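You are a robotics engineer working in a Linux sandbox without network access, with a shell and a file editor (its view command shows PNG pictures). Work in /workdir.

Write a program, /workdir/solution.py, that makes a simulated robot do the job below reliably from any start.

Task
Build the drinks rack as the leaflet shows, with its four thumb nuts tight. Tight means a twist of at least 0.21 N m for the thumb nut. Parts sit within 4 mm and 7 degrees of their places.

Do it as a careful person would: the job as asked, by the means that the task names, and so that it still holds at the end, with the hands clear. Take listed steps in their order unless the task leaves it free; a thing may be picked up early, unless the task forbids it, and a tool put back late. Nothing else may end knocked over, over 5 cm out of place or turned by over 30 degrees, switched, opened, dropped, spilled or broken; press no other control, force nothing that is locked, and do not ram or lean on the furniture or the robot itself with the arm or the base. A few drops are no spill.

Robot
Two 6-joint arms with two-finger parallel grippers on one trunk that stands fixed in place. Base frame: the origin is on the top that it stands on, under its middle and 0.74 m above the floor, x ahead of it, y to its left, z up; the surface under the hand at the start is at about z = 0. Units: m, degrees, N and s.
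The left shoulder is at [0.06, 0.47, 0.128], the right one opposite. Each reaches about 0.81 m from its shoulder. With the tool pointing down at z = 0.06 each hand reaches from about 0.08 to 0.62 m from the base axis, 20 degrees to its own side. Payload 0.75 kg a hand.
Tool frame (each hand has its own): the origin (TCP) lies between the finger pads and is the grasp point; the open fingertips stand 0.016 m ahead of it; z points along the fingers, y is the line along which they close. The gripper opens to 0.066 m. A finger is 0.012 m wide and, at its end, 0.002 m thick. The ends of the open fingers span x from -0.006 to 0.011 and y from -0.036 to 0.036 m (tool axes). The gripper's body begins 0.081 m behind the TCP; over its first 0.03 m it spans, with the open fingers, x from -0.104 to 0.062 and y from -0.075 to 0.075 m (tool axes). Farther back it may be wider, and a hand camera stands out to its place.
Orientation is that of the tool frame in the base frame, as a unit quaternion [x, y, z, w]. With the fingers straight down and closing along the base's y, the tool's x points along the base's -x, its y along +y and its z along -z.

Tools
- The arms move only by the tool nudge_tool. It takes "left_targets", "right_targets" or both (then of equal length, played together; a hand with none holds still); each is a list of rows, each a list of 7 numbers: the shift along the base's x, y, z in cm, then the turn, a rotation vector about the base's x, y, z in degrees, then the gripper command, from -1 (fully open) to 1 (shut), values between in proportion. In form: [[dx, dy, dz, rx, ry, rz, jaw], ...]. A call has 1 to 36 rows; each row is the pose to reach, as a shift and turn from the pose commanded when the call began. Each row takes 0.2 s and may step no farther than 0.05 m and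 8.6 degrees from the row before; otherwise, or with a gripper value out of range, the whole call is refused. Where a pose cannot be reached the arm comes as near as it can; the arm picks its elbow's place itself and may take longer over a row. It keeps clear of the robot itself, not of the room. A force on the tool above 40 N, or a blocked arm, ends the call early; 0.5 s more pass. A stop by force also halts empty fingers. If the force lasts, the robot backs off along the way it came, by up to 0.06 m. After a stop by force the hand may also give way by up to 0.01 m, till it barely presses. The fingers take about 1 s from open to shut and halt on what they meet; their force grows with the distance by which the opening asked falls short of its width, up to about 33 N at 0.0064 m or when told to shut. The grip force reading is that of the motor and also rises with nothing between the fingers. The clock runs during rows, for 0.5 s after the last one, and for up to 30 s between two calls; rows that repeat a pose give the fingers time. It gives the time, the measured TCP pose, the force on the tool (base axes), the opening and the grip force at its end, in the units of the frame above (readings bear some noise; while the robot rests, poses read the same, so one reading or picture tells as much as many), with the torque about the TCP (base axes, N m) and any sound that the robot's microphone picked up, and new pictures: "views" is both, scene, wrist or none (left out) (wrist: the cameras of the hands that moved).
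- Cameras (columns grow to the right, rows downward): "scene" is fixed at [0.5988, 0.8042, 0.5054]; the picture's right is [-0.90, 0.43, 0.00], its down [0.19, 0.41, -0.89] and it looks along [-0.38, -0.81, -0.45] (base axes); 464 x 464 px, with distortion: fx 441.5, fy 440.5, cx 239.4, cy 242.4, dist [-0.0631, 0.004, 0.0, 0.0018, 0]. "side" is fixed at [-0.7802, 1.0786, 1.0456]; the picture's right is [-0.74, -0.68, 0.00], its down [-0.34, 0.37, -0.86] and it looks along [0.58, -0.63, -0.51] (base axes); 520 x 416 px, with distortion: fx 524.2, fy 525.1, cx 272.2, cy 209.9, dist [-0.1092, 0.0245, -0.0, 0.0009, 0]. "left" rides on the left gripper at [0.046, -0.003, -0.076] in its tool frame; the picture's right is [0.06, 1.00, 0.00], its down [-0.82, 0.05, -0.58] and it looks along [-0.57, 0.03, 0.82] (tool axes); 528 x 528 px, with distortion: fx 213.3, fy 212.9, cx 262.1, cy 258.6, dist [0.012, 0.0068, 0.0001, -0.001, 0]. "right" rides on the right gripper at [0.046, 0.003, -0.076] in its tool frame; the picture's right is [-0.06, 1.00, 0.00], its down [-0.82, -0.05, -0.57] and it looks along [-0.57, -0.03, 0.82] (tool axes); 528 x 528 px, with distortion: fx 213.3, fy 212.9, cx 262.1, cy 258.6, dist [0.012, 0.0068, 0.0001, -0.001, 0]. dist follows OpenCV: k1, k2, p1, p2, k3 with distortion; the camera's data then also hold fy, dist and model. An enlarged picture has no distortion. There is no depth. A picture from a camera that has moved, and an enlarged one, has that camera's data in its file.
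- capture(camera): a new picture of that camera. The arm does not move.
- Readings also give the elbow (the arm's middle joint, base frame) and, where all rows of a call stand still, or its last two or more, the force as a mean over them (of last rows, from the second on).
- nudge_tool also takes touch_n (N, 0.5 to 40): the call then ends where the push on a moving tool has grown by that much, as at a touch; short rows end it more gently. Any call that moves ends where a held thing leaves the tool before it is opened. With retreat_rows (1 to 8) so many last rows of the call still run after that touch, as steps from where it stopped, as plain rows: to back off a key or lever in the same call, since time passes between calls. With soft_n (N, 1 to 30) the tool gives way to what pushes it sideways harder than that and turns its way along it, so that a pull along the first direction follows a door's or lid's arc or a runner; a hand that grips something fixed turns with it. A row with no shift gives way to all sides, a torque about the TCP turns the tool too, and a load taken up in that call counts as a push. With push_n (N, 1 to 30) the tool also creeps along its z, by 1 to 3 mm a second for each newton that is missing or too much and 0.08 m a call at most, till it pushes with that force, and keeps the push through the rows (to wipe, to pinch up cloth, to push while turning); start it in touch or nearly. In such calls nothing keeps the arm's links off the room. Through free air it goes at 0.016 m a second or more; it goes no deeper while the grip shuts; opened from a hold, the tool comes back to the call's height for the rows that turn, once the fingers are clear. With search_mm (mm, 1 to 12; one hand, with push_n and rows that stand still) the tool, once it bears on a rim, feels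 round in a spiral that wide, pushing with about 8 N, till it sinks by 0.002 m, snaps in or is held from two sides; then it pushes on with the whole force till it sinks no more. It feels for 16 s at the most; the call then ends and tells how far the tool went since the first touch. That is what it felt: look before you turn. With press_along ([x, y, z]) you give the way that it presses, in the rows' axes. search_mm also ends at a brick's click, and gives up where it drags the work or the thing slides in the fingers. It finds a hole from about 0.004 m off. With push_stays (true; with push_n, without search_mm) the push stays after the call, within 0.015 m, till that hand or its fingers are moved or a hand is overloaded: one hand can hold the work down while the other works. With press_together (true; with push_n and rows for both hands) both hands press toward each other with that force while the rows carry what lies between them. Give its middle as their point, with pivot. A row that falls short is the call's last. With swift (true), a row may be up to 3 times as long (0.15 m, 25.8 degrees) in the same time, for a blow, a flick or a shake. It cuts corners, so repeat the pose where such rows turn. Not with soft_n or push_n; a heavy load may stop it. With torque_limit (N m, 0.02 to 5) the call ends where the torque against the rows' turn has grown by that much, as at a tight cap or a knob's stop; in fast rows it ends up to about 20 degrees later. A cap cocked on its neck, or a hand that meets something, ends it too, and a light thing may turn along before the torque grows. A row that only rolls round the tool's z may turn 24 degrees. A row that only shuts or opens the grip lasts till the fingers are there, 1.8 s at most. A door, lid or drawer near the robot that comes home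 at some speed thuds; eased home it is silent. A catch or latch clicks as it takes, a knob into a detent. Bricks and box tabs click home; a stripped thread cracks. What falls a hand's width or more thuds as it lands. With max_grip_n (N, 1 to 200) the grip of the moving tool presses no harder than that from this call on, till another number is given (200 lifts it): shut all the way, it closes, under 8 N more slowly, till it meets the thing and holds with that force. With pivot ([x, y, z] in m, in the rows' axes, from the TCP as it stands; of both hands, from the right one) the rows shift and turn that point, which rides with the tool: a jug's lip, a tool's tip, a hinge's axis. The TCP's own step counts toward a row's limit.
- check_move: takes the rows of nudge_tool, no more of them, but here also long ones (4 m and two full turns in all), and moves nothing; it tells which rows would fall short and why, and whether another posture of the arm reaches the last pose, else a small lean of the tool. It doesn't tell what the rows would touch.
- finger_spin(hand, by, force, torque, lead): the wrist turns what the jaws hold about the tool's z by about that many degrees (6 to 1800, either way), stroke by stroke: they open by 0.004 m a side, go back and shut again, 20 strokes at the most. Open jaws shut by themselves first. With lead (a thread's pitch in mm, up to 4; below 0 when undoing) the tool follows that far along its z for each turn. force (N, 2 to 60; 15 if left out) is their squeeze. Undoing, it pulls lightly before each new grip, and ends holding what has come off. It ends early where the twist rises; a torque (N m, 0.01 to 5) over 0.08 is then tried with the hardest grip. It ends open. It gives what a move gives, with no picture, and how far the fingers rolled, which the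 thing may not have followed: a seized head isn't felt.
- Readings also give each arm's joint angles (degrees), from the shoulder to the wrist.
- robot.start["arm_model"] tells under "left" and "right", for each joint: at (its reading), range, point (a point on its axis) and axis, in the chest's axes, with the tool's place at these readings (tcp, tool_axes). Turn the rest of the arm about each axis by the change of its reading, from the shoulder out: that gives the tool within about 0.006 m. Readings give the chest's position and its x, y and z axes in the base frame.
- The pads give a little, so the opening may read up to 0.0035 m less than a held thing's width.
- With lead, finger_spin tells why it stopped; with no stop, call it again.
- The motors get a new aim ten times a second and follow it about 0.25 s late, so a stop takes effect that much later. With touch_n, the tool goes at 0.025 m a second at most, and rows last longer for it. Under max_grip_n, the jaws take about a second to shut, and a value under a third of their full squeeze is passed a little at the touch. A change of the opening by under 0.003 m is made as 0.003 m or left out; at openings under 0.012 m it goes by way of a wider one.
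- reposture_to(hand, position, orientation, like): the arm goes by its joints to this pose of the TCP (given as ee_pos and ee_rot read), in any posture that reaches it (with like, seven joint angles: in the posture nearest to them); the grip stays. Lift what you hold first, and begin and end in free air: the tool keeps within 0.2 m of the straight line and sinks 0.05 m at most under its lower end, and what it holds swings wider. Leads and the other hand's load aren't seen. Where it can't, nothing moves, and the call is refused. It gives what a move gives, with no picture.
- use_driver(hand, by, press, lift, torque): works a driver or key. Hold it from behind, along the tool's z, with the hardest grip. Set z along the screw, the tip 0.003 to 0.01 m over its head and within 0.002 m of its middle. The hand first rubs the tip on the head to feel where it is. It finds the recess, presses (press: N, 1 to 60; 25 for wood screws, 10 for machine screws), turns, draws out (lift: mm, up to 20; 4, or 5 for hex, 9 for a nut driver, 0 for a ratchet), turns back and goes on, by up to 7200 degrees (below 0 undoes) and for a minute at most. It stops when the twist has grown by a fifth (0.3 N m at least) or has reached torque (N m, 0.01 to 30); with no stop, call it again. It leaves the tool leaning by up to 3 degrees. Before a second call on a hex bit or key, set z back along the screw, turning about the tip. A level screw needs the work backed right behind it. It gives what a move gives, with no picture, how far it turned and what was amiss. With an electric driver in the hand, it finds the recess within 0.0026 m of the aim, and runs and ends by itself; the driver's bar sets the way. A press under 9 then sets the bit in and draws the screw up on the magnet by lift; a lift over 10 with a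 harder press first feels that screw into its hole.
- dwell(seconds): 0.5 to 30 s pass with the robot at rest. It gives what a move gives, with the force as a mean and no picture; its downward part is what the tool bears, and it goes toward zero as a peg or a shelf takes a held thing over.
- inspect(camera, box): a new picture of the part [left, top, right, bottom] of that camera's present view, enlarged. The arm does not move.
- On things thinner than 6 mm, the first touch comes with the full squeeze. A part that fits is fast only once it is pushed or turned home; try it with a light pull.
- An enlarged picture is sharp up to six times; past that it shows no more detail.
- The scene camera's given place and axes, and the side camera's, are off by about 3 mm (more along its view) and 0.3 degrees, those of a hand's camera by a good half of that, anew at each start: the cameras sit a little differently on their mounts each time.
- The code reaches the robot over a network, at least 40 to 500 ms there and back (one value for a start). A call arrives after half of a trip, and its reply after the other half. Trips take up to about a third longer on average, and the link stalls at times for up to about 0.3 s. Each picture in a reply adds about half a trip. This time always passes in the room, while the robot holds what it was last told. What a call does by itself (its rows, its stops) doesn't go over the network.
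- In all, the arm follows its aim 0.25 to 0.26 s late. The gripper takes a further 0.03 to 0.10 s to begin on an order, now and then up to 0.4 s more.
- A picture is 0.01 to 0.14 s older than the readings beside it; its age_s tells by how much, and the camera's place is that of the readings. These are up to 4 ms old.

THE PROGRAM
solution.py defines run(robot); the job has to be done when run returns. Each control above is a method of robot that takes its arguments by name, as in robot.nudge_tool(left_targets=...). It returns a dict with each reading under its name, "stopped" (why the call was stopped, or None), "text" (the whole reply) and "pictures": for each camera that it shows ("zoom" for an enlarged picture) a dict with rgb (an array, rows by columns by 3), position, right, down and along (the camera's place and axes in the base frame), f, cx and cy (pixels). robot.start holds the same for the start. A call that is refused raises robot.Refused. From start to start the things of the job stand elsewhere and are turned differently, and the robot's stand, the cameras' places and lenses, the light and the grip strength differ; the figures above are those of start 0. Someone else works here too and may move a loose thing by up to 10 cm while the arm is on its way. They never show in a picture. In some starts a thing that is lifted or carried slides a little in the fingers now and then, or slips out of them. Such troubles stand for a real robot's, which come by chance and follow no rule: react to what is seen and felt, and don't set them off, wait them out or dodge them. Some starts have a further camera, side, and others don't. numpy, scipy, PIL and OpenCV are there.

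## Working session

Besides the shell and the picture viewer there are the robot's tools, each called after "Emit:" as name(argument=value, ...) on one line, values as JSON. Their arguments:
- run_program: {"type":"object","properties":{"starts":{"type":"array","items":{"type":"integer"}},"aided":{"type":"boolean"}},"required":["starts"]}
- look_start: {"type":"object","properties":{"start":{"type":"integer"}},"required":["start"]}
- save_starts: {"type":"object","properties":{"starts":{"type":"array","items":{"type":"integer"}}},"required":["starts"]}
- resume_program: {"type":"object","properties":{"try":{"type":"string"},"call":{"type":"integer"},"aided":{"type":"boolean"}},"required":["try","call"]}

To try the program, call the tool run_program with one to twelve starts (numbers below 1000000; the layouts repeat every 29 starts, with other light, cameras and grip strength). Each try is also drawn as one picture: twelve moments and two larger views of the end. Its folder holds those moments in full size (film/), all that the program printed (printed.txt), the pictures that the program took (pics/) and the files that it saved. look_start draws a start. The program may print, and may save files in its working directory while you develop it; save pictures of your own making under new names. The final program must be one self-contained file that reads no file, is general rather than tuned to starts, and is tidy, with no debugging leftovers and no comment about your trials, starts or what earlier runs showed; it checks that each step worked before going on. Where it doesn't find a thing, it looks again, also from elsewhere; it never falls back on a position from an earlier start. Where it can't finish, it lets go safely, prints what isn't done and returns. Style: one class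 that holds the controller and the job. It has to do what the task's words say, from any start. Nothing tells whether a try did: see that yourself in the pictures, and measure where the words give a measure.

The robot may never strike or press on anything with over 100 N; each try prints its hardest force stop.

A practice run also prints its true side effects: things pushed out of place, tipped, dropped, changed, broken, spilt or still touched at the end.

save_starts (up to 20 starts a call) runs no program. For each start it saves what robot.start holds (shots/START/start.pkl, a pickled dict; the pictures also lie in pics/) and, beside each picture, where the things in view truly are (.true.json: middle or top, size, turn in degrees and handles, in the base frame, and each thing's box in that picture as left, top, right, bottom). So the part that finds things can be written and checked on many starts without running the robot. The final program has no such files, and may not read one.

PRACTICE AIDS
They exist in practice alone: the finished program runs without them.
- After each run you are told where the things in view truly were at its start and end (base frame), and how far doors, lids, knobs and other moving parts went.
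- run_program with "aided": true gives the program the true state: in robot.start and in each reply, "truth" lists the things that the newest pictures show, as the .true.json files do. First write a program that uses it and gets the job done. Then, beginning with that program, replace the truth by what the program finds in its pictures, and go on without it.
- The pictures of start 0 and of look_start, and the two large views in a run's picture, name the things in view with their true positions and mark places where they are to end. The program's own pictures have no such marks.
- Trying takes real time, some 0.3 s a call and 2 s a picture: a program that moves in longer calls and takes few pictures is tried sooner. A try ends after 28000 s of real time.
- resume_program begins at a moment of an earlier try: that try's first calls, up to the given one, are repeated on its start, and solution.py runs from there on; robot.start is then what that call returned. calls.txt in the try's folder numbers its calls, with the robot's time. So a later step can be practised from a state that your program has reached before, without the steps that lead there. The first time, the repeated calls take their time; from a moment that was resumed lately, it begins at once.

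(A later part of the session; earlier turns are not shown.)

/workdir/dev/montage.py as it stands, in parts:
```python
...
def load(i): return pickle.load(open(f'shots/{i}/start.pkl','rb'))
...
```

Emit:
look_start(start=1)

```text
time_s: 0.0
left_ee_pos: [0.3461, 0.0648, 0.2129]
left_ee_rot: [0.003, 1.0, 0.009, -0.007]
left_ft_force: [0.4, 0.6, -0.1]
left_ft_torque: [0.01, -0.03, 0.01]
left_gripper_width: 0.0659
left_finger_force: 0.0
left_joint angles: [54.8, 31.2, 0.0, 47.5, 0.1, 102.6, 54.3]
left_elbow: [0.179, 0.3009, 0.3539]
right_ee_pos: [0.2965, -0.1923, 0.2984]
right_ee_rot: [-0.003, 1.0, -0.006, -0.007]
right_ft_force: [0.2, 0.3, 0.0]
right_ft_torque: [0.01, 0.01, -0.02]
right_gripper_width: 0.0659
right_finger_force: 0.1
right_joint angles: [49.5, 3.5, 0.0, 72.2, 0.2, 105.4, 49.1]
right_elbow: [0.1111, -0.4111, 0.4242]
chest position: [-0.0001, -0.0003, 0.128]
chest axes: [[1.0, 0.0004, 0.0], [-0.0004, 1.0, 0.0], [0.0, 0.0, 1.0]]
pictures: runs/003_start1/pics/000_scene.png, runs/003_start1/pics/000_right.png, runs/003_start1/pics/000_left.png, runs/003_start1/pics/000_side.png
```

View /workdir/runs/003_start1/pics/000_scene.png

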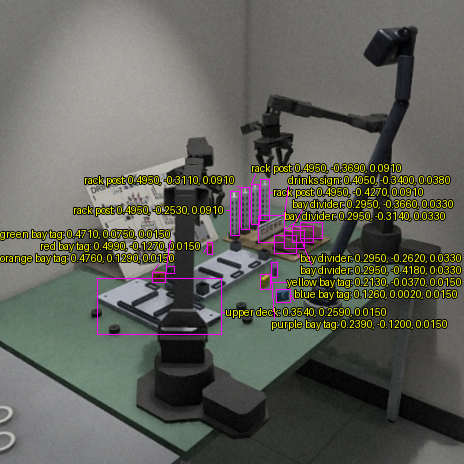

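View /workdir/tmp/m_left_0.png

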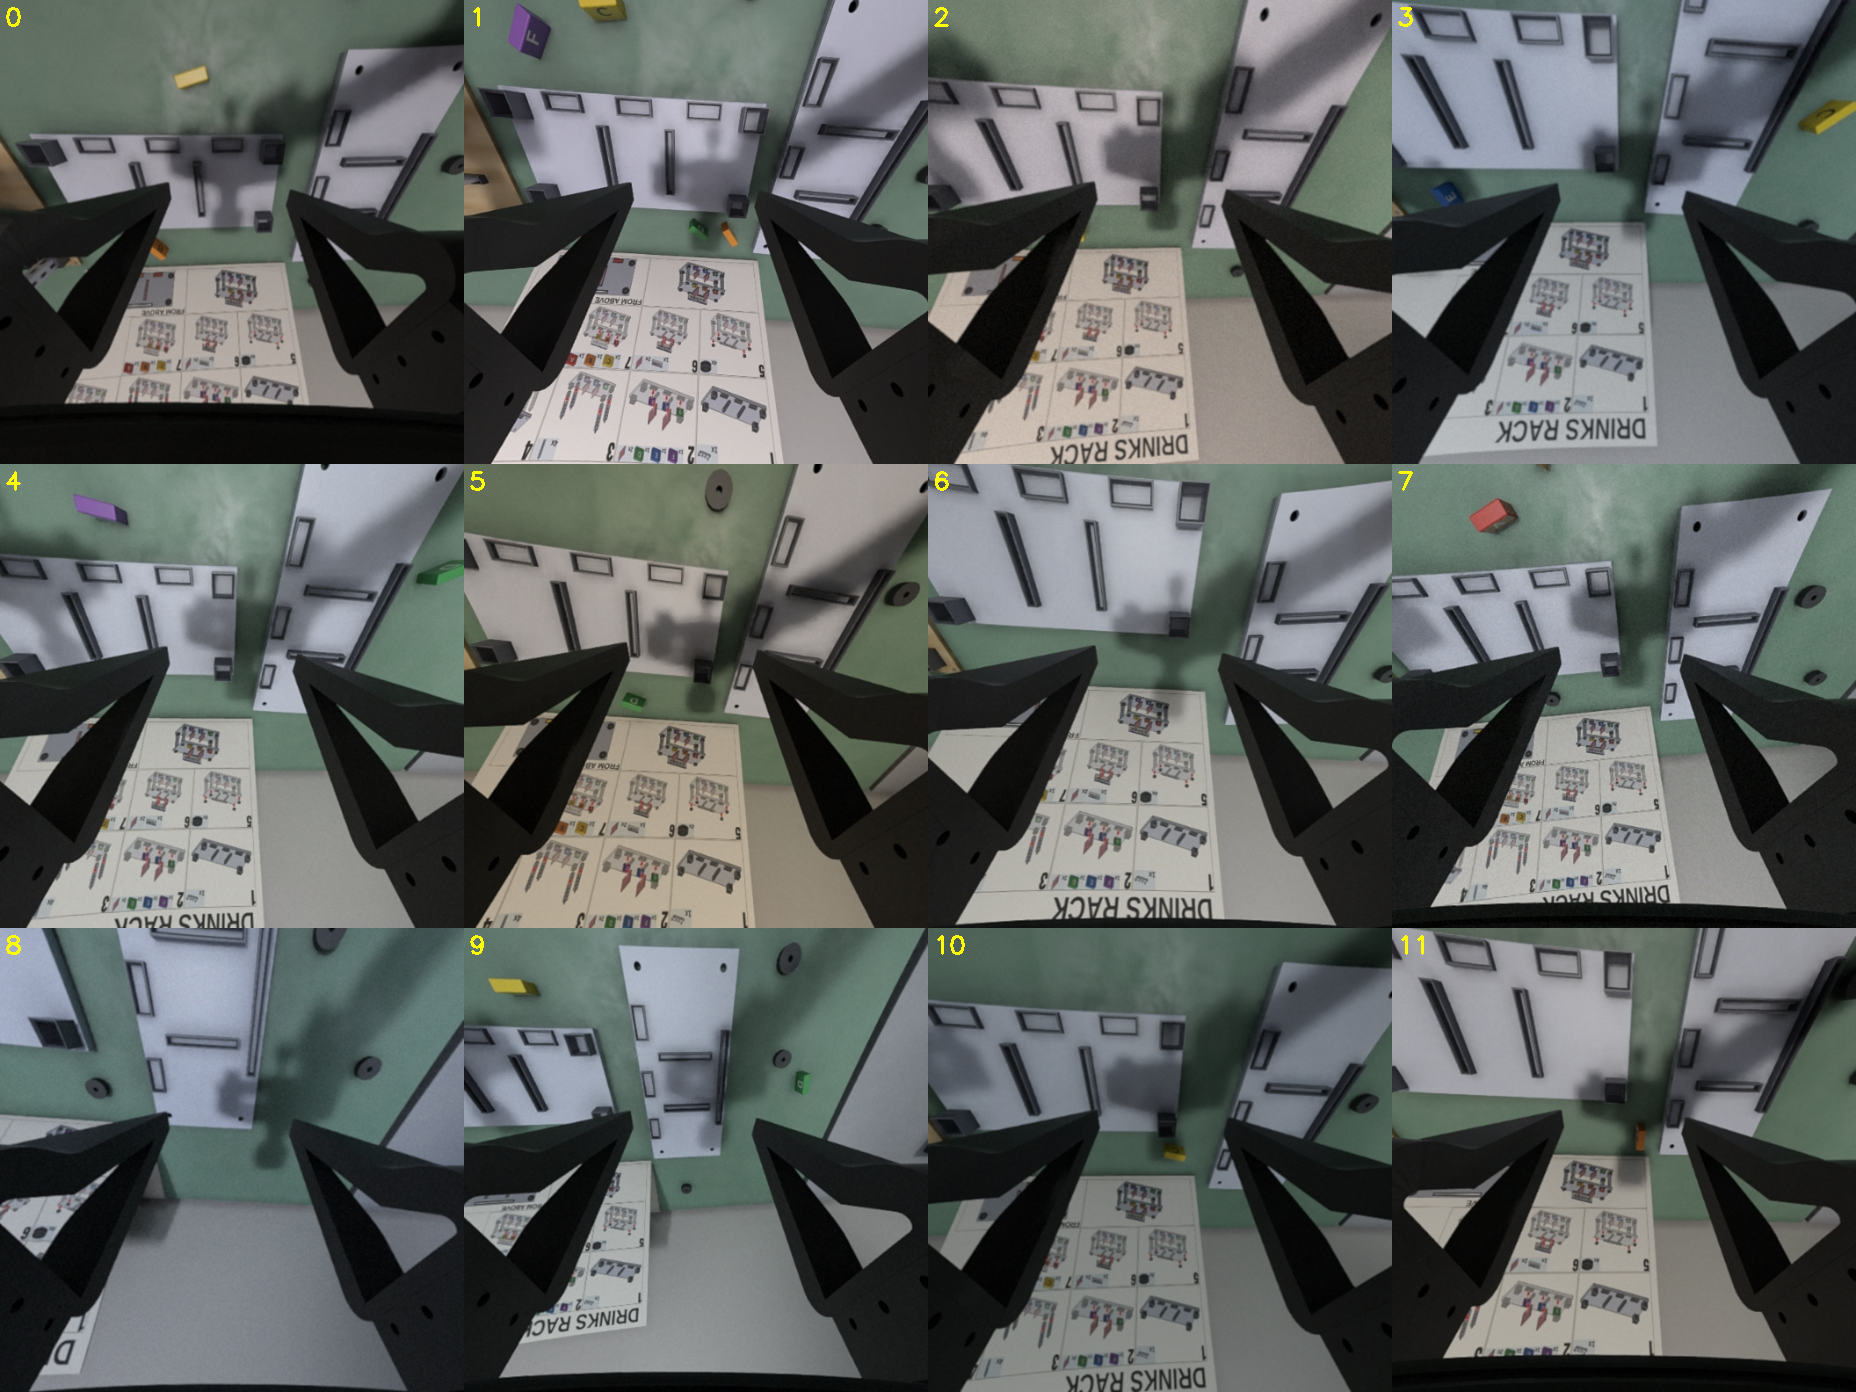

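```bash
cd /workdir; cat > solution.py <<'E'
import numpy as np, os, time
from scipy.spatial.transform import Rotation as Rot
from PIL import Image
def go(robot, st, hand, p, R, jaw=-1):
    p0,R0=st[hand]
    d=np.array(p)-p0; rv=(R*R0.inv()).as_rotvec(degrees=True)
    n=int(max(np.linalg.norm(d)/0.03,np.linalg.norm(rv)/6,1))+1
    rows=[list(d*100*k/n)+list(rv*k/n)+[jaw] for k in range(1,n+1)]
    r=robot.nudge_tool(**{hand+'_targets':rows},views='none')
    st[hand]=(np.array(p),R)
    print(hand,p,r[hand+'_ee_pos'],r[hand+'_ee_rot'],r['stopped'],r['time_s'])
    return r
def run(robot):
    print(os.getcwd(), dir(robot))
    s=robot.start
    st={h:(np.array(s[h+'_ee_pos']),Rot.from_quat(s[h+'_ee_rot'])) for h in('left','right')}
    D=Rot.from_quat([0,1,0,0])
    r=go(robot,st,'right',[0.3,-0.4,0.33],D)
    print(r['text'])
    r=go(robot,st,'left',[0.43,-0.03,0.30],Rot.from_euler('y',-50,degrees=True)*D)
    r=robot.capture(camera='left'); print(r['text'])
    for b in ([132,0,396,264],[100,0,260,160],[260,0,420,160],[100,100,260,260],[260,100,420,260]):
        r=robot.inspect(camera='left',box=b); print(r['text']); print({k:(v if k!='rgb' else v.shape) for k,v in r['pictures']['zoom'].items()})
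E
```

```text
(no output)
```

Emit:
run_program(starts=[0], aided=true)

```text
start 0: the program ran to its end; ended at 5 s after 8 calls; force stops 0; side effects: none; picture: runs/004_start0/film.png
truly, at the start (base frame, m): upper deck middle [0.365, 0.23, 0.015], turned 0.0 degrees; rack post middle [0.495, -0.303, 0.091], turned -90.0 degrees; bay divider middle [0.295, -0.312, 0.033], turned -90.0 degrees; rack post middle [0.495, -0.361, 0.091], turned -90.0 degrees; bay divider middle [0.295, -0.364, 0.033], turned -90.0 degrees; rack post middle [0.495, -0.419, 0.091], turned -90.0 degrees; bay divider middle [0.295, -0.416, 0.033], turned -90.0 degrees; rack post middle [0.495, -0.477, 0.091], turned -90.0 degrees; bay divider middle [0.295, -0.468, 0.033], turned -90.0 degrees; red bay tag middle [0.126, -0.125, 0.015], turned 159.0 degrees; orange bay tag middle [0.482, -0.112, 0.015], turned -145.0 degrees; yellow bay tag middle [0.227, -0.018, 0.015], turned 105.0 degrees; green bay tag middle [0.064, 0.087, 0.015], turned 23.0 degrees; blue bay tag middle [0.51, -0.172, 0.015], turned -69.0 degrees; purple bay tag middle [0.119, -0.259, 0.015], turned 146.0 degrees; drinks sign middle [0.405, -0.39, 0.038], turned -90.0 degrees
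truly, at the end (base frame, m): upper deck middle [0.365, 0.23, 0.015], turned 0.0 degrees; rack post middle [0.495, -0.303, 0.091], turned -90.0 degrees; bay divider middle [0.295, -0.312, 0.033], turned -90.0 degrees; rack post middle [0.495, -0.361, 0.091], turned -90.0 degrees; bay divider middle [0.295, -0.364, 0.033], turned -90.0 degrees; rack post middle [0.495, -0.419, 0.091], turned -90.0 degrees; bay divider middle [0.295, -0.416, 0.033], turned -90.0 degrees; rack post middle [0.495, -0.477, 0.091], turned -90.0 degrees; bay divider middle [0.295, -0.468, 0.033], turned -90.0 degrees; red bay tag middle [0.126, -0.125, 0.015], turned 159.0 degrees; orange bay tag middle [0.482, -0.112, 0.015], turned -145.0 degrees; yellow bay tag middle [0.227, -0.018, 0.015], turned 105.0 degrees; green bay tag middle [0.064, 0.087, 0.015], turned 23.0 degrees; blue bay tag middle [0.51, -0.172, 0.015], turned -69.0 degrees; purple bay tag middle [0.119, -0.259, 0.015], turned 146.0 degrees; drinks sign middle [0.405, -0.39, 0.038], turned -90.0 degrees
ght [0.3, -0.4, 0.33] [0.301, -0.3992, 0.3308] [0.001, 1.0, 0.001, -0.002] None 1.7
time_s: 1.7
left_ee_pos: [0.2865, 0.0107, 0.2132]
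left_ee_rot: [0.004, 1.0, 0.01, -0.007]
left_ft_force: [-2.7, 5.2, -1.8]
left_ft_torque: [-0.02, -0.02, 0.02]
left_gripper_width: 0.066
left_finger_force: 0.1
left_joint angles: [63.7, 37.2, 0.0, 36.9, 0.2, 107.4, 63.2]
left_elbow: [0.1619, 0.2652, 0.331]
right_ee_pos: [0.301, -0.3992, 0.3308]
right_ee_rot: [0.001, 1.0, 0.001, -0.002]
right_ft_force: [2.3, 1.0, 2.7]
right_ft_torque: [-0.03, 0.04, -0.06]
right_gripper_width: 0.066
right_finger_force: 0.1
right_joint angles: [16.2, -17.2, 0.0, 88.1, 0.2, 109.3, 16.3]
right_elbow: [0.0302, -0.4791, 0.4321]
right joints allow a turn about the tool's z of: [150.0, -190.0]
chest position: [0.0, -0.0, 0.1279]
chest axes: [[1.0, 0.0, 0.0], [0.0, 1.0, 0.0], [0.0, 0.0, 1.0]]
left [0.43, -0.03, 0.3] [0.3384, -0.0023, 0.2379] [0.003, 0.99, 0.011, 0.143] None 3.1
taken
2.01 times; it has an f, cx and cy of its own
{'position': array([ 0.2731, -0.0059,  0.298 ]), 'right': array([-5.590e-02,  9.984e-01, -6.000e-04]), 'down': array([0.6171, 0.0349, 0.786 ]), 'along': array([ 0.7849,  0.0436, -0.6182]), 'f': 428.9, 'cx': 259.6, 'cy': 511.6, 'age_s': 0.032, 'rgb': (528, 528, 3)}
3.35 times; it has an f, cx and cy of its own
{'position': array([ 0.273 , -0.0059,  0.298 ]), 'right': array([-5.590e-02,  9.984e-01, -6.000e-04]), 'down': array([0.6171, 0.0349, 0.786 ]), 'along': array([ 0.7849,  0.0435, -0.6181]), 'f': 713.6, 'cx': 533.8, 'cy': 847.7, 'age_s': 0.022, 'rgb': (528, 528, 3)}
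3.33 times; it has an f, cx and cy of its own
{'position': array([ 0.273 , -0.0059,  0.298 ]), 'right': array([-5.580e-02,  9.984e-01, -6.000e-04]), 'down': array([0.6171, 0.0349, 0.786 ]), 'along': array([ 0.7849,  0.0435, -0.6181]), 'f': 711.1, 'cx': 6.8, 'cy': 846.2, 'age_s': 0.034, 'rgb': (528, 528, 3)}
3.32 times; it has an f, cx and cy of its own
{'position': array([ 0.273, -0.006,  0.298]), 'right': array([-5.570e-02,  9.984e-01, -6.000e-04]), 'down': array([0.6171, 0.0349, 0.786 ]), 'along': array([ 0.7849,  0.0434, -0.6181]), 'f': 708.2, 'cx': 533.4, 'cy': 523.2, 'age_s': 0.034, 'rgb': (528, 528, 3)}
3.32 times; it has an f, cx and cy of its own
{'position': array([ 0.2729, -0.006 ,  0.2981]), 'right': array([-5.570e-02,  9.984e-01, -7.000e-04]), 'down': array([0.6171, 0.0349, 0.7861]), 'along': array([ 0.7849,  0.0433, -0.6181]), 'f': 708.2, 'cx': 6.8, 'cy': 523.2, 'age_s': 0.023, 'rgb': (528, 528, 3)}
```

```bash
cd /workdir; ls runs/004_start0 runs/004_start0/*/; head -c 1500 runs/004_start0/printed.txt; cat runs/004_start0/calls.txt
```

```text
runs/004_start0:
calls.txt
film
film.png
pics
printed.txt
solution.py

runs/004_start0/film/:
00_0s.png
01_0s.png
02_0s.png
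03_0s.png
04_0s.png
05_0s.png
06_5s.png
07_5s.png
08_5s.png
09_5s.png
10_5s.png
11_5s.png

runs/004_start0/pics/:
000_left.json
000_left.png
000_right.json
000_right.png
000_scene.json
000_scene.png
000_side.json
000_side.png
003_left.json
003_left.png
004_zoom.json
004_zoom.png
005_zoom.json
005_zoom.png
006_zoom.json
006_zoom.png
007_zoom.json
007_zoom.png
008_zoom.json
008_zoom.png
/workdir/runs/004_start0 ['Refused', '__class__', '__copy__', '__deepcopy__', '__delattr__', '__dict__', '__dir__', '__doc__', '__eq__', '__firstlineno__', '__format__', '__ge__', '__getattr__', '__getattribute__', '__getstate__', '__gt__', '__hash__', '__init__', '__init_subclass__', '__le__', '__lt__', '__module__', '__ne__', '__new__', '__reduce__', '__reduce_ex__', '__repr__', '__setattr__', '__sizeof__', '__static_attributes__', '__str__', '__subclasshook__', '__weakref__', '_answer', '_n', 'start']
right [0.3, -0.4, 0.33] [0.301, -0.3992, 0.3308] [0.001, 1.0, 0.001, -0.002] None 1.7
time_s: 1.7
left_ee_pos: [0.2865, 0.0107, 0.2132]
left_ee_rot: [0.004, 1.0, 0.01, -0.007]
left_ft_force: [-2.7, 5.2, -1.8]
left_ft_torque: [-0.02, -0.02, 0.02]
left_gripper_width: 0.066
left_finger_force: 0.1
left_joint angles: [63.7, 37.2, 0.0, 36.9, 0.2, 107.4, 63.2]
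left_elbow: [0.1619, 0.2652, 0.331]
right_ee_pos: [0.301, -0.3992, 0.3308]
right_ee_rot: [0.001, 1.0, 0.001, -0.002]
right_ft_force: [2.3, 1.0, 2.7]
right_ft_torque: [-0.03, 0.04, -0.06]
right_gripper_width: 0.066
right_finger_force: 0.1
right_joint angles: [16.2, -17.2, 0.0, 88.1, 0.2, 109.3, 16.3]
right_elbow: [0.0302, -0.4791, 0.4321]
right joints allow a turn about the tool's z of: [150.0, -190.0]
chest position: [0.0, -0.0, 0.1279]
chest axes: [[1.0, 0.0, 0.0], [0.0, 1.0, 0.0], [0.0, 0.0, 1.0]]
left [0.43, -0.03, 0.3] [0.3384, -0.0023, 0.2379] [0.003, 0.99, 0.011, 0.143] None 3.1
taken
2.01 times; it has an f, cx and cy o1 1.7 s nudge_tool
2 3.1 s nudge_tool
3 3.3 s capture
4 3.6 s inspect
5 3.9 s inspect
6 4.2 s inspect
7 4.5 s inspect
8 4.8 s inspect
```

```bash
cd /workdir; cat > dev/kin.py <<'E'
import numpy as np,pickle
from scipy.spatial.transform import Rotation as Rot
s=pickle.load(open('/workdir/shots/0/start.pkl','rb'))
def fk(hand,q,model=s['arm_model']):
    m=model[hand]; R=np.eye(3); t=np.zeros(3); pts=[]
    for k in range(7):
        a=np.array(m['axis'][k]); p=np.array(m['point'][k])
        pts.append(R@p+t+[0,0,0.128])
        if np.linalg.norm(a)<.5: continue
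        Rk=Rot.from_rotvec(a/np.linalg.norm(a)*np.radians(q[k]-m['at'][k])).as_matrix()
        t=R@(p-Rk@p)+t; R=R@Rk
    return R@np.array(m['tcp'])+t+[0,0,0.128], R@np.array(m['tool_axes']).T, pts
if __name__=='__main__':
    np.set_printoptions(precision=4,suppress=True)
    for h in('left','right'):
        for q in ([0,0,0,90,0,0,0],[0,0,0,90,0,90,0]):
            p,R,pts=fk(h,q); print(h,q,p,'\n',R,'\n',np.array(pts))
    print(fk('right',[16.2, -17.2, 0.0, 88.1, 0.2, 109.3, 16.3]))
E
python3 dev/kin.py
sed -i "s/    print(hand,p,r/    print(r['text'])\n    print(hand,p,r/" solution.py; sed -i "s/r=go(robot,st,'left',\[0.43,-0.03,0.30\].*/r=go(robot,st,'left',[0.43,-0.03,0.30],Rot.from_euler('y',-50,degrees=True)*D); return/" solution.py
```

```text
left [0, 0, 0, 90, 0, 0, 0] [0.6192 0.47   0.4283] 
 [[ 0.0008 -0.0001  1.    ]
 [-0.0008  1.      0.0001]
 [-1.     -0.0008  0.0009]] 
 [[0.06   0.47   0.08  ]
 [0.06   0.47   0.128 ]
 [0.06   0.47   0.128 ]
 [0.1196 0.47   0.4281]
 [0.3195 0.47   0.4281]
 [0.4195 0.47   0.4281]
 [0.5242 0.47   0.4281]]
left [0, 0, 0, 90, 0, 90, 0] [0.4197 0.47   0.2283] 
 [[-1.     -0.0009  0.0009]
 [-0.0009  1.      0.0001]
 [-0.0008  0.0001 -1.    ]] 
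 [[0.06   0.47   0.08  ]
 [0.06   0.47   0.128 ]
 [0.06   0.47   0.128 ]
 [0.1196 0.47   0.4281]
 [0.3195 0.47   0.4281]
 [0.4195 0.47   0.4281]
 [0.4195 0.47   0.3234]]
right [0, 0, 0, 90, 0, 0, 0] [ 0.6193 -0.47    0.4281] 
 [[ 0.0008  0.      1.    ]
 [ 0.0009  1.      0.    ]
 [-1.      0.0009  0.0008]] 
 [[ 0.06   -0.47    0.08  ]
 [ 0.06   -0.47    0.128 ]
 [ 0.06   -0.47    0.128 ]
 [ 0.1196 -0.47    0.428 ]
 [ 0.3195 -0.47    0.428 ]
 [ 0.4196 -0.47    0.428 ]
 [ 0.5244 -0.47    0.428 ]]
right [0, 0, 0, 90, 0, 90, 0] [ 0.4196 -0.47    0.2283] 
 [[-1.      0.0009  0.0008]
 [ 0.0009  1.     -0.    ]
 [-0.0008 -0.0001 -1.    ]] 
 [[ 0.06   -0.47    0.08  ]
 [ 0.06   -0.47    0.128 ]
 [ 0.06   -0.47    0.128 ]
 [ 0.1196 -0.47    0.428 ]
 [ 0.3195 -0.47    0.428 ]
 [ 0.4196 -0.47    0.428 ]
 [ 0.4195 -0.47    0.3232]]
(array([ 0.3009, -0.3994,  0.3307]), array([[-1.    ,  0.0015, -0.0035],
       [ 0.0015,  1.    ,  0.0021],
       [ 0.0035,  0.0021, -1.    ]]), [array([ 0.06, -0.47,  0.08]), array([ 0.06 , -0.47 ,  0.128]), array([ 0.06 , -0.47 ,  0.128]), array([ 0.0294, -0.4789,  0.4322]), array([ 0.2109, -0.4261,  0.4976]), array([ 0.3017, -0.3998,  0.5304]), array([ 0.3012, -0.3996,  0.4256])])
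```

Emit:
run_program(starts=[0], aided=true)

```text
start 0: the program ran to its end; ended at 3 s after 2 calls; force stops 0; side effects: none; picture: runs/005_start0/film.png
truly, at the start (base frame, m): upper deck middle [0.365, 0.23, 0.015], turned 0.0 degrees; rack post middle [0.495, -0.303, 0.091], turned -90.0 degrees; bay divider middle [0.295, -0.312, 0.033], turned -90.0 degrees; rack post middle [0.495, -0.361, 0.091], turned -90.0 degrees; bay divider middle [0.295, -0.364, 0.033], turned -90.0 degrees; rack post middle [0.495, -0.419, 0.091], turned -90.0 degrees; bay divider middle [0.295, -0.416, 0.033], turned -90.0 degrees; rack post middle [0.495, -0.477, 0.091], turned -90.0 degrees; bay divider middle [0.295, -0.468, 0.033], turned -90.0 degrees; red bay tag middle [0.126, -0.125, 0.015], turned 159.0 degrees; orange bay tag middle [0.482, -0.112, 0.015], turned -145.0 degrees; yellow bay tag middle [0.227, -0.018, 0.015], turned 105.0 degrees; green bay tag middle [0.064, 0.087, 0.015], turned 23.0 degrees; blue bay tag middle [0.51, -0.172, 0.015], turned -69.0 degrees; purple bay tag middle [0.119, -0.259, 0.015], turned 146.0 degrees; drinks sign middle [0.405, -0.39, 0.038], turned -90.0 degrees
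truly, at the end (base frame, m): upper deck middle [0.365, 0.23, 0.015], turned 0.0 degrees; rack post middle [0.495, -0.303, 0.091], turned -90.0 degrees; bay divider middle [0.295, -0.312, 0.033], turned -90.0 degrees; rack post middle [0.495, -0.361, 0.091], turned -90.0 degrees; bay divider middle [0.295, -0.364, 0.033], turned -90.0 degrees; rack post middle [0.495, -0.419, 0.091], turned -90.0 degrees; bay divider middle [0.295, -0.416, 0.033], turned -90.0 degrees; rack post middle [0.495, -0.477, 0.091], turned -90.0 degrees; bay divider middle [0.295, -0.468, 0.033], turned -90.0 degrees; red bay tag middle [0.126, -0.125, 0.015], turned 159.0 degrees; orange bay tag middle [0.482, -0.112, 0.015], turned -145.0 degrees; yellow bay tag middle [0.227, -0.018, 0.015], turned 105.0 degrees; green bay tag middle [0.064, 0.087, 0.015], turned 23.0 degrees; blue bay tag middle [0.51, -0.172, 0.015], turned -69.0 degrees; purple bay tag middle [0.119, -0.259, 0.015], turned 146.0 degrees; drinks sign middle [0.405, -0.39, 0.038], turned -90.0 degrees

left_ft_torque: [-0.02, -0.02, 0.02]
left_gripper_width: 0.066
left_finger_force: 0.1
left_joint angles: [63.7, 37.2, 0.0, 36.9, 0.2, 107.4, 63.2]
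left_elbow: [0.1619, 0.2652, 0.331]
right_ee_pos: [0.3008, -0.3988, 0.3309]
right_ee_rot: [0.001, 1.0, 0.0, -0.004]
right_ft_force: [2.3, 1.1, 2.7]
right_ft_torque: [-0.03, 0.02, -0.06]
right_gripper_width: 0.066
right_finger_force: 0.1
right_joint angles: [16.4, -17.0, 0.0, 87.9, 0.1, 109.5, 16.4]
right_elbow: [0.0302, -0.4791, 0.4321]
right joints allow a turn about the tool's z of: [150.0, -190.0]
chest position: [0.0, -0.0, 0.1279]
chest axes: [[1.0, 0.0, 0.0], [0.0, 1.0, 0.0], [0.0, 0.0, 1.0]]
right [0.3, -0.4, 0.33] [0.3008, -0.3988, 0.3309] [0.001, 1.0, 0.0, -0.004] None 1.7
time_s: 1.7
left_ee_pos: [0.2865, 0.0106, 0.2132]
left_ee_rot: [0.004, 1.0, 0.01, -0.007]
left_ft_force: [-2.7, 5.2, -1.9]
left_ft_torque: [-0.02, -0.02, 0.02]
left_gripper_width: 0.066
left_finger_force: 0.1
left_joint angles: [63.7, 37.2, 0.0, 36.9, 0.2, 107.4, 63.2]
left_elbow: [0.1619, 0.2652, 0.331]
right_ee_pos: [0.3008, -0.3988, 0.3309]
right_ee_rot: [0.001, 1.0, 0.0, -0.004]
right_ft_force: [2.3, 1.1, 2.7]
right_ft_torque: [-0.03, 0.02, -0.06]
right_gripper_width: 0.066
right_finger_force: 0.1
right_joint angles: [16.4, -17.0, 0.0, 87.9, 0.1, 109.5, 16.4]
right_elbow: [0.0302, -0.4791, 0.4321]
right joints allow a turn about the tool's z of: [150.0, -190.0]
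chest position: [0.0, -0.0, 0.1279]
chest axes: [[1.0, 0.0, 0.0], [0.0, 1.0, 0.0], [0.0, 0.0, 1.0]]
time_s: 3.2
left_ee_pos: [0.3381, -0.0004, 0.2419]
left_ee_rot: [0.001, 0.99, 0.008, 0.143]
left_ft_force: [0.5, 2.7, -0.1]
left_ft_torque: [0.01, 0.04, 0.0]
left_gripper_width: 0.066
left_finger_force: 0.1
left_joint angles: [64.9, 46.9, 0.0, 14.5, -16.4, 111.6, 57.7]
left_elbow: [0.1699, 0.235, 0.2899]
left hand out of reach, approached as far as the arm can: row 4 (row 4: the arm is stretched; short by 0.018 m and 5.0 degrees)
right_ee_pos: [0.3004, -0.3992, 0.3306]
right_ee_rot: [-0.001, 1.0, 0.0, -0.004]
right_ft_force: [3.7, 1.2, 2.7]
right_ft_torque: [-0.05, 0.04, -0.05]
right_gripper_width: 0.066
right_finger_force: 0.0
right_joint angles: [16.3, -17.1, 0.0, 88.1, 0.1, 109.5, 16.2]
right_elbow: [0.0302, -0.4791, 0.4321]
left joints allow a turn about the tool's z of: [230.0, -110.0]
chest position: [0.0, -0.0, 0.1279]
chest axes: [[1.0, 0.0, 0.0], [0.0, 1.0, 0.0], [0.0, 0.0, 1.0]]
left [0.43, -0.03, 0.3] [0.3381, -0.0004, 0.2419] [0.001, 0.99, 0.008, 0.143] None 3.2
```

```bash
cd /workdir; cat > solution.py <<'E'
import numpy as np, os, time
from scipy.spatial.transform import Rotation as Rot
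from PIL import Image
def go(robot, st, hand, p, R, jaw=-1):
    p0,R0=st[hand]
    d=np.array(p)-p0; rv=(R*R0.inv()).as_rotvec(degrees=True)
    n=int(max(np.linalg.norm(d)/0.03,np.linalg.norm(rv)/6,1))+1
    rows=[list(d*100*k/n)+list(rv*k/n)+[jaw] for k in range(1,n+1)]
    r=robot.nudge_tool(**{hand+'_targets':rows},views='none')
    st[hand]=(np.array(p),R)
    print(hand,p,r[hand+'_ee_pos'],r[hand+'_ee_rot'],r['stopped'],r['time_s'],[l for l in r['text'].split('\n') if 'reach' in l])
    return r
def zoom(robot,h,b,name):
    r=robot.inspect(camera=h,box=b); Image.fromarray(r['pictures']['zoom']['rgb']).save(name+'.png'); return r['pictures']['zoom']['rgb']
def run(robot):
    s=robot.start
    st={h:(np.array(s[h+'_ee_pos']),Rot.from_quat(s[h+'_ee_rot'])) for h in('left','right')}
    D=Rot.from_quat([0,1,0,0])
    r=go(robot,st,'left',[0.33,0.23,0.22],D)
    robot.capture(camera='left')
    r=go(robot,st,'right',[0.46,-0.06,0.30],Rot.from_euler('y',-50,degrees=True)*D)
    r=robot.capture(camera='right')
    rows=[]
    for y in (0,110,220):
        rows.append(np.hstack([zoom(robot,'right',[x,y,x+110,y+110],f'z{x}_{y}') for x in (100,210,320)]))
    Image.fromarray(np.vstack(rows)[::-1,::-1]).save('leaf.png')
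E
```

```text
(no output)
```

Emit:
run_program(starts=[0])

```text
start 0: the program ran to its end; ended at 10 s after 13 calls; force stops 0; side effects: none; picture: runs/006_start0/film.png
truly, at the start (base frame, m): upper deck middle [0.365, 0.23, 0.015], turned 0.0 degrees; rack post middle [0.495, -0.303, 0.091], turned -90.0 degrees; bay divider middle [0.295, -0.312, 0.033], turned -90.0 degrees; rack post middle [0.495, -0.361, 0.091], turned -90.0 degrees; bay divider middle [0.295, -0.364, 0.033], turned -90.0 degrees; rack post middle [0.495, -0.419, 0.091], turned -90.0 degrees; bay divider middle [0.295, -0.416, 0.033], turned -90.0 degrees; rack post middle [0.495, -0.477, 0.091], turned -90.0 degrees; bay divider middle [0.295, -0.468, 0.033], turned -90.0 degrees; red bay tag middle [0.126, -0.125, 0.015], turned 159.0 degrees; orange bay tag middle [0.482, -0.112, 0.015], turned -145.0 degrees; yellow bay tag middle [0.227, -0.018, 0.015], turned 105.0 degrees; green bay tag middle [0.064, 0.087, 0.015], turned 23.0 degrees; blue bay tag middle [0.51, -0.172, 0.015], turned -69.0 degrees; purple bay tag middle [0.119, -0.259, 0.015], turned 146.0 degrees; drinks sign middle [0.405, -0.39, 0.038], turned -90.0 degrees
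truly, at the end (base frame, m): upper deck middle [0.365, 0.23, 0.015], turned 0.0 degrees; rack post middle [0.495, -0.303, 0.091], turned -90.0 degrees; bay divider middle [0.295, -0.312, 0.033], turned -90.0 degrees; rack post middle [0.495, -0.361, 0.091], turned -90.0 degrees; bay divider middle [0.295, -0.364, 0.033], turned -90.0 degrees; rack post middle [0.495, -0.419, 0.091], turned -90.0 degrees; bay divider middle [0.295, -0.416, 0.033], turned -90.0 degrees; rack post middle [0.495, -0.477, 0.091], turned -90.0 degrees; bay divider middle [0.295, -0.468, 0.033], turned -90.0 degrees; red bay tag middle [0.126, -0.125, 0.015], turned 159.0 degrees; orange bay tag middle [0.482, -0.112, 0.015], turned -145.0 degrees; yellow bay tag middle [0.227, -0.018, 0.015], turned 105.0 degrees; green bay tag middle [0.064, 0.087, 0.015], turned 23.0 degrees; blue bay tag middle [0.51, -0.172, 0.015], turned -69.0 degrees; drinks sign middle [0.405, -0.39, 0.038], turned -90.0 degrees; thumb nut middle [0.147, 0.15, 0.008], turned -65.0 degrees
left [0.33, 0.23, 0.22] [0.3304, 0.2289, 0.2223] [-0.002, 1.0, -0.004, -0.002] None 2.3 []
right [0.46, -0.06, 0.3] [0.4586, -0.0612, 0.2928] [-0.006, 0.908, -0.004, 0.418] None 5.2 []
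```

View /workdir/runs/006_start0/leaf.png

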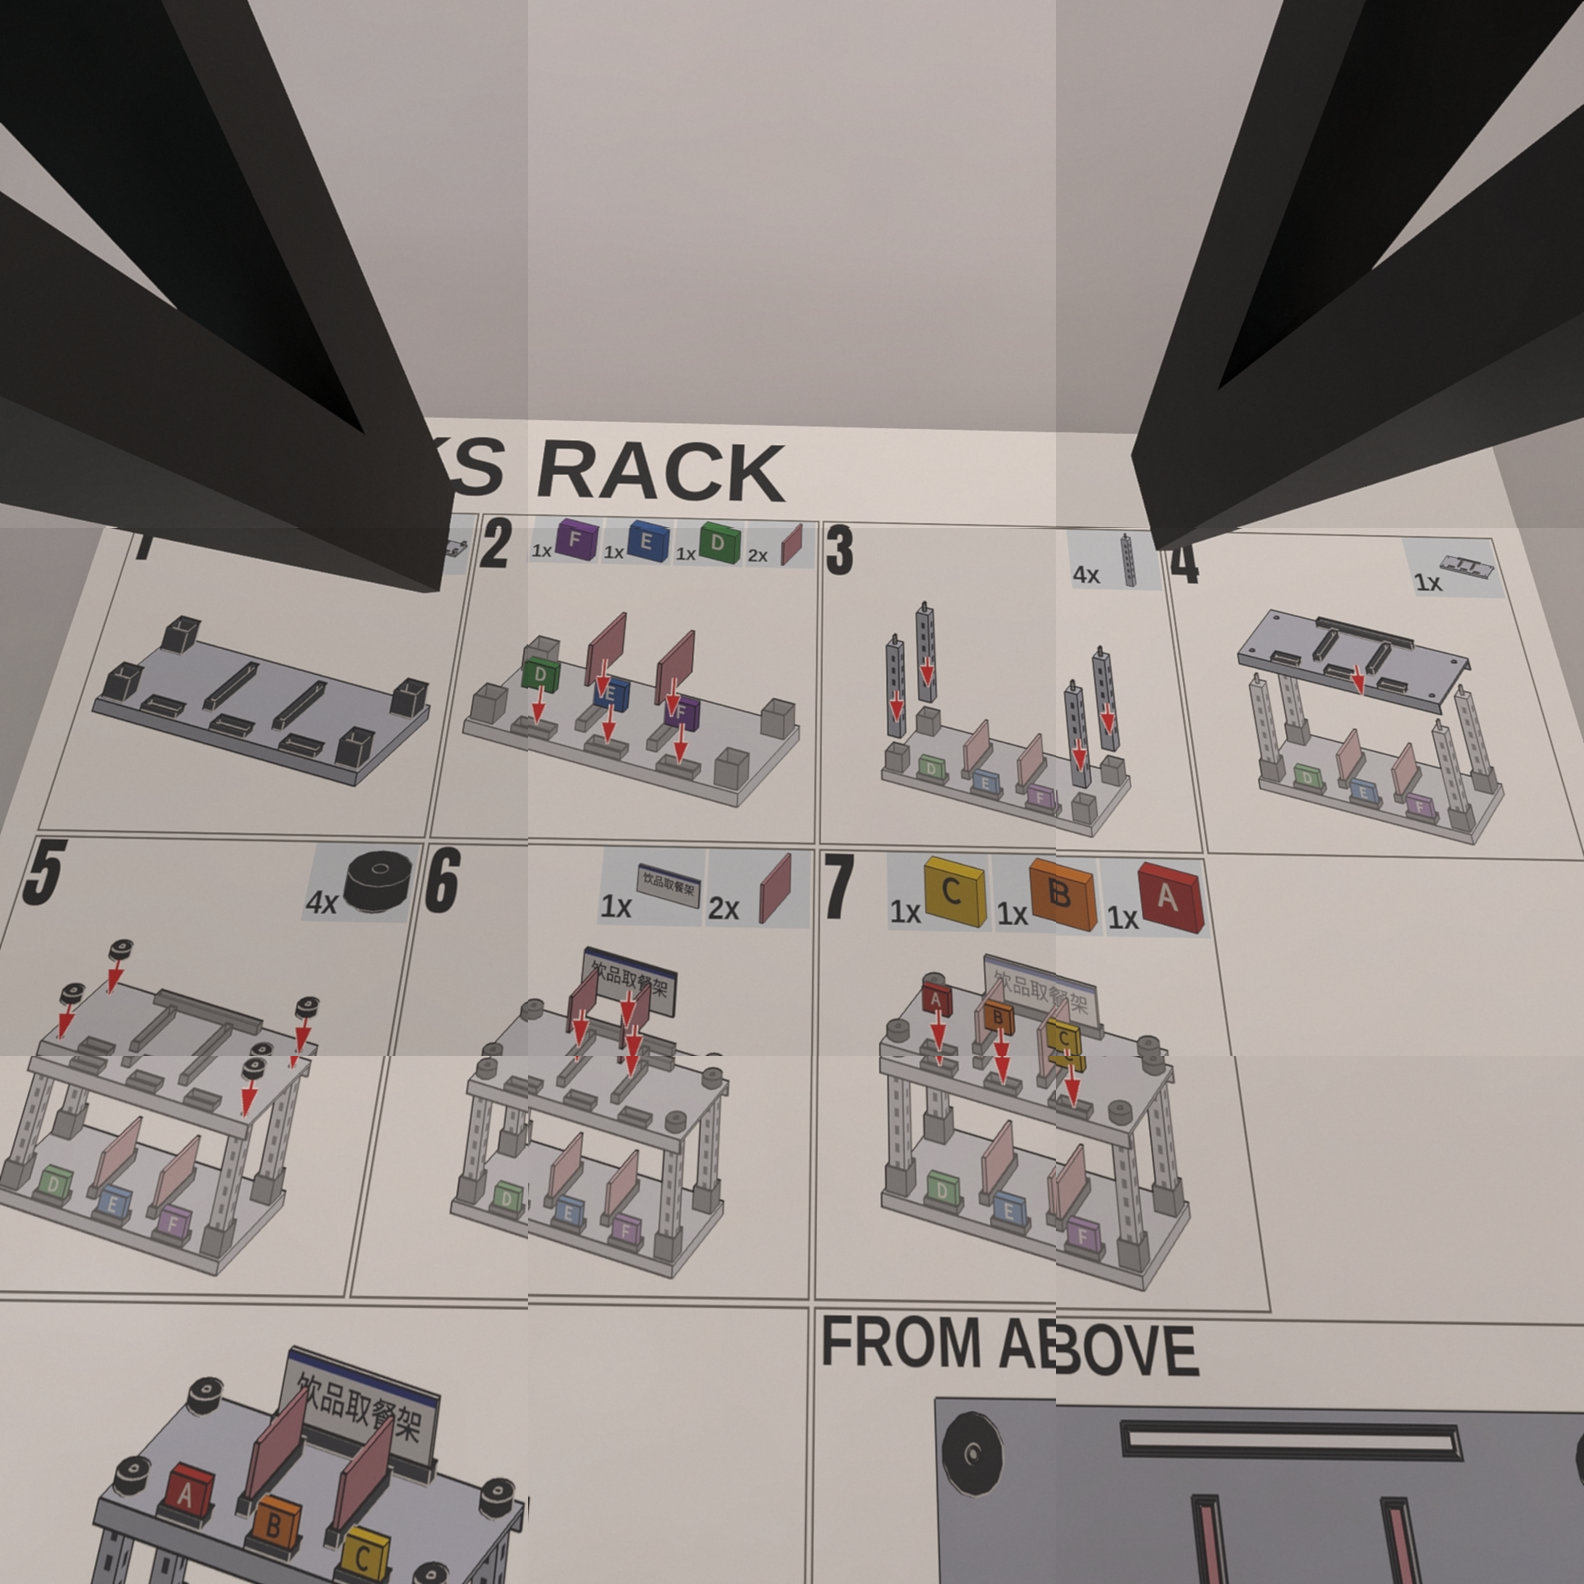

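```bash
cd /workdir; cat > dev/explib.py <<'E'
import numpy as np, os, time, pickle
from scipy.spatial.transform import Rotation as Rot
from PIL import Image
D=Rot.from_quat([0,1,0,0])
def ori(yaw=0,tilt=0,roll=0): return Rot.from_euler('z',yaw,degrees=True)*Rot.from_euler('y',-tilt,degrees=True)*Rot.from_euler('x',roll,degrees=True)*D
class X:
    def __init__(s,robot):
        s.r=robot; t=robot.start
        s.st={h:(np.array(t[h+'_ee_pos']),Rot.from_quat(t[h+'_ee_rot'])) for h in('left','right')}
        s.jaw={'left':-1,'right':-1}; s.last=t; s.log=[]
    def go(s,hand,p,R=None,jaw=None,step=0.035,**kw):
        p0,R0=s.st[hand]
        if R is None: R=R0
        if jaw is not None: s.jaw[hand]=jaw
        d=np.array(p)-p0; rv=(R*R0.inv()).as_rotvec(degrees=True)
        n=int(max(np.linalg.norm(d)/step,np.linalg.norm(rv)/7,0))+1
        rows=[list(d*100*k/n)+list(rv*k/n)+[s.jaw[hand]] for k in range(1,n+1)]
        r=s.r.nudge_tool(**{hand+'_targets':rows},views='none',**kw)
        s.st[hand]=(np.array(p),R); s.last=r
        print(hand,np.round(p,4),r[hand+'_ee_pos'],r[hand+'_ee_rot'],r[hand+'_ft_force'],r['stopped'],r['time_s'],[l for l in r['text'].split('\n') if 'reach' in l])
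        return r
    def shot(s,cam,name,box=None):
        r=s.r.capture(camera=cam) if box is None else s.r.inspect(camera=cam,box=box)
        p=r['pictures'][cam if box is None else 'zoom']
        Image.fromarray(p['rgb']).save(name+'.png')
        s.log.append(dict(name=name,cam=cam,pic=p,read={k:v for k,v in s.last.items() if k!='pictures'},reply={k:v for k,v in r.items() if k!='pictures'}))
        return p
    def save(s): pickle.dump(s.log,open('log.pkl','wb'))
E
cat > solution.py <<'E'
import sys; sys.path.insert(0,'/workdir/dev')
from explib import *
def run(robot):
    x=X(robot)
    x.go('left',[0.36,0.23,0.16],ori(0,20))
    x.shot('left','deck0'); print(x.log[-1]['reply'].keys()); print(x.log[-1]['reply']['truth'])
    x.go('left',[0.365,0.27,0.10],ori(-90,0))
    x.shot('left','deck1')
    x.go('left',[0.36,0.23,0.08],ori(-90,35))
    x.shot('left','deck2')
    x.go('left',[0.22,0.23,0.07],ori(0,45))
    x.shot('left','deck3')
    x.go('left',[0.3,0.3,0.25],ori(0,0))
    x.go('right',[0.4,-0.06,0.17],ori(0,0))
    x.shot('right','base0')
    x.go('right',[0.34,-0.15,0.08],ori(0,20))
    x.shot('right','base1')
    x.go('right',[0.34,-0.25,0.25],ori(0,0))
    x.go('right',[0.38,-0.39,0.22],ori(0,0))
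    x.shot('right','tray0')
    x.go('right',[0.42,-0.39,0.18],ori(0,55))
    x.shot('right','tray1')
    x.go('right',[0.3,-0.39,0.12],ori(0,20))
    x.shot('right','tray2')
    x.save()
E
```

```text
(no output)
```

Emit:
run_program(starts=[0], aided=true)

```text
start 0: the program ran to its end; ended at 30 s after 20 calls; force stops 0; side effects: none; picture: runs/007_start0/film.png
truly, at the start (base frame, m): upper deck middle [0.365, 0.23, 0.015], turned 0.0 degrees; rack post middle [0.495, -0.303, 0.091], turned -90.0 degrees; bay divider middle [0.295, -0.312, 0.033], turned -90.0 degrees; rack post middle [0.495, -0.361, 0.091], turned -90.0 degrees; bay divider middle [0.295, -0.364, 0.033], turned -90.0 degrees; rack post middle [0.495, -0.419, 0.091], turned -90.0 degrees; bay divider middle [0.295, -0.416, 0.033], turned -90.0 degrees; rack post middle [0.495, -0.477, 0.091], turned -90.0 degrees; bay divider middle [0.295, -0.468, 0.033], turned -90.0 degrees; red bay tag middle [0.126, -0.125, 0.015], turned 159.0 degrees; orange bay tag middle [0.482, -0.112, 0.015], turned -145.0 degrees; yellow bay tag middle [0.227, -0.018, 0.015], turned 105.0 degrees; green bay tag middle [0.064, 0.087, 0.015], turned 23.0 degrees; blue bay tag middle [0.51, -0.172, 0.015], turned -69.0 degrees; purple bay tag middle [0.119, -0.259, 0.015], turned 146.0 degrees; drinks sign middle [0.405, -0.39, 0.038], turned -90.0 degrees
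truly, at the end (base frame, m): upper deck middle [0.365, 0.23, 0.015], turned 0.0 degrees; rack post middle [0.495, -0.303, 0.091], turned -90.0 degrees; bay divider middle [0.295, -0.312, 0.033], turned -90.0 degrees; rack post middle [0.495, -0.361, 0.091], turned -90.0 degrees; bay divider middle [0.295, -0.364, 0.033], turned -90.0 degrees; rack post middle [0.495, -0.419, 0.091], turned -90.0 degrees; bay divider middle [0.295, -0.416, 0.033], turned -90.0 degrees; rack post middle [0.495, -0.477, 0.091], turned -90.0 degrees; bay divider middle [0.295, -0.468, 0.033], turned -90.0 degrees; red bay tag middle [0.126, -0.125, 0.015], turned 159.0 degrees; orange bay tag middle [0.482, -0.112, 0.015], turned -145.0 degrees; yellow bay tag middle [0.227, -0.018, 0.015], turned 105.0 degrees; green bay tag middle [0.064, 0.087, 0.015], turned 23.0 degrees; blue bay tag middle [0.51, -0.172, 0.015], turned -69.0 degrees; purple bay tag middle [0.119, -0.259, 0.015], turned 146.0 degrees; drinks sign middle [0.405, -0.39, 0.038], turned -90.0 degrees
ivider', 'centre': [0.295, -0.416, 0.033], 'size': [0.005, 0.08, 0.05], 'yaw': -90.0, 'tilt': 0, 'foot_top_z': [0.008, 0.058]}, {'name': 'rack post', 'centre': [0.495, -0.477, 0.091], 'size': [0.02, 0.02, 0.166], 'yaw': -90.0, 'tilt': 0, 'foot_top_z': [0.008, 0.174]}, {'name': 'bay divider', 'centre': [0.295, -0.468, 0.033], 'size': [0.005, 0.08, 0.05], 'yaw': -90.0, 'tilt': 0, 'foot_top_z': [0.008, 0.058]}, {'name': 'red bay tag', 'centre': [0.126, -0.125, 0.015], 'size': [0.036, 0.012, 0.03], 'yaw': 159.0, 'tilt': 0, 'foot_top_z': [0.0, 0.03]}, {'name': 'orange bay tag', 'centre': [0.482, -0.112, 0.015], 'size': [0.036, 0.012, 0.03], 'yaw': -145.0, 'tilt': 0, 'foot_top_z': [0.0, 0.03]}, {'name': 'yellow bay tag', 'centre':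 [0.227, -0.018, 0.015], 'size': [0.036, 0.012, 0.03], 'yaw': 105.0, 'tilt': 0, 'foot_top_z': [0.0, 0.03]}, {'name': 'green bay tag', 'centre': [0.064, 0.087, 0.015], 'size': [0.036, 0.012, 0.03], 'yaw': 23.0, 'tilt': 0, 'foot_top_z': [0.0, 0.03]}, {'name': 'blue bay tag', 'centre': [0.51, -0.172, 0.015], 'size': [0.036, 0.012, 0.03], 'yaw': -69.0, 'tilt': 0, 'foot_top_z': [0.0, 0.03]}, {'name': 'purple bay tag', 'centre': [0.119, -0.259, 0.015], 'size': [0.036, 0.012, 0.03], 'yaw': 146.0, 'tilt': 0, 'foot_top_z': [0.0, 0.03]}, {'name': 'drinks sign', 'centre': [0.405, -0.39, 0.038], 'size': [0.15, 0.005, 0.06], 'yaw': -90.0, 'tilt': 0, 'foot_top_z': [0.008, 0.068]}]
left [0.365 0.27  0.1  ] [0.3589, 0.2714, 0.1051] [0.706, 0.708, -0.014, -0.012] [-1.9, 2.0, -0.5] None 6.1 []
left [0.36 0.23 0.08] [0.3577, 0.2307, 0.0887] [0.68, 0.669, -0.223, 0.201] [0.7, -1.2, 1.1] None 8.5 []
left [0.22 0.23 0.07] [0.2198, 0.2362, 0.0768] [0.009, 0.922, -0.004, 0.387] [0.5, 3.5, 0.7] None 12.6 []
left [0.3  0.3  0.25] [0.2983, 0.3017, 0.2542] [-0.001, 1.0, -0.005, 0.003] [-2.4, 2.3, -1.8] None 15.2 []
right [ 0.4  -0.06  0.17] [0.3982, -0.065, 0.1666] [0.0, 1.0, -0.003, -0.003] [-4.0, -5.6, -1.5] None 17.7 []
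right [ 0.34 -0.15  0.08] [0.3373, -0.1531, 0.0732] [-0.001, 0.986, -0.007, 0.169] [2.3, 2.8, -2.2] None 19.9 []
right [ 0.34 -0.25  0.25] [0.3389, -0.2497, 0.2418] [0.003, 1.0, -0.008, -0.003] [-0.3, 0.6, -0.9] None 22.3 []
right [ 0.38 -0.39  0.22] [0.3794, -0.3903, 0.2175] [0.004, 1.0, 0.002, -0.005] [3.8, 0.6, 1.3] None 24.0 []
right [ 0.42 -0.39  0.18] [0.4193, -0.3936, 0.1792] [0.003, 0.888, 0.0, 0.46] [2.5, 0.6, 1.7] None 26.9 []
right [ 0.3  -0.39  0.12] [0.2992, -0.3926, 0.1227] [0.004, 0.984, 0.002, 0.178] [2.3, 1.6, 0.2] None 29.4 []
```

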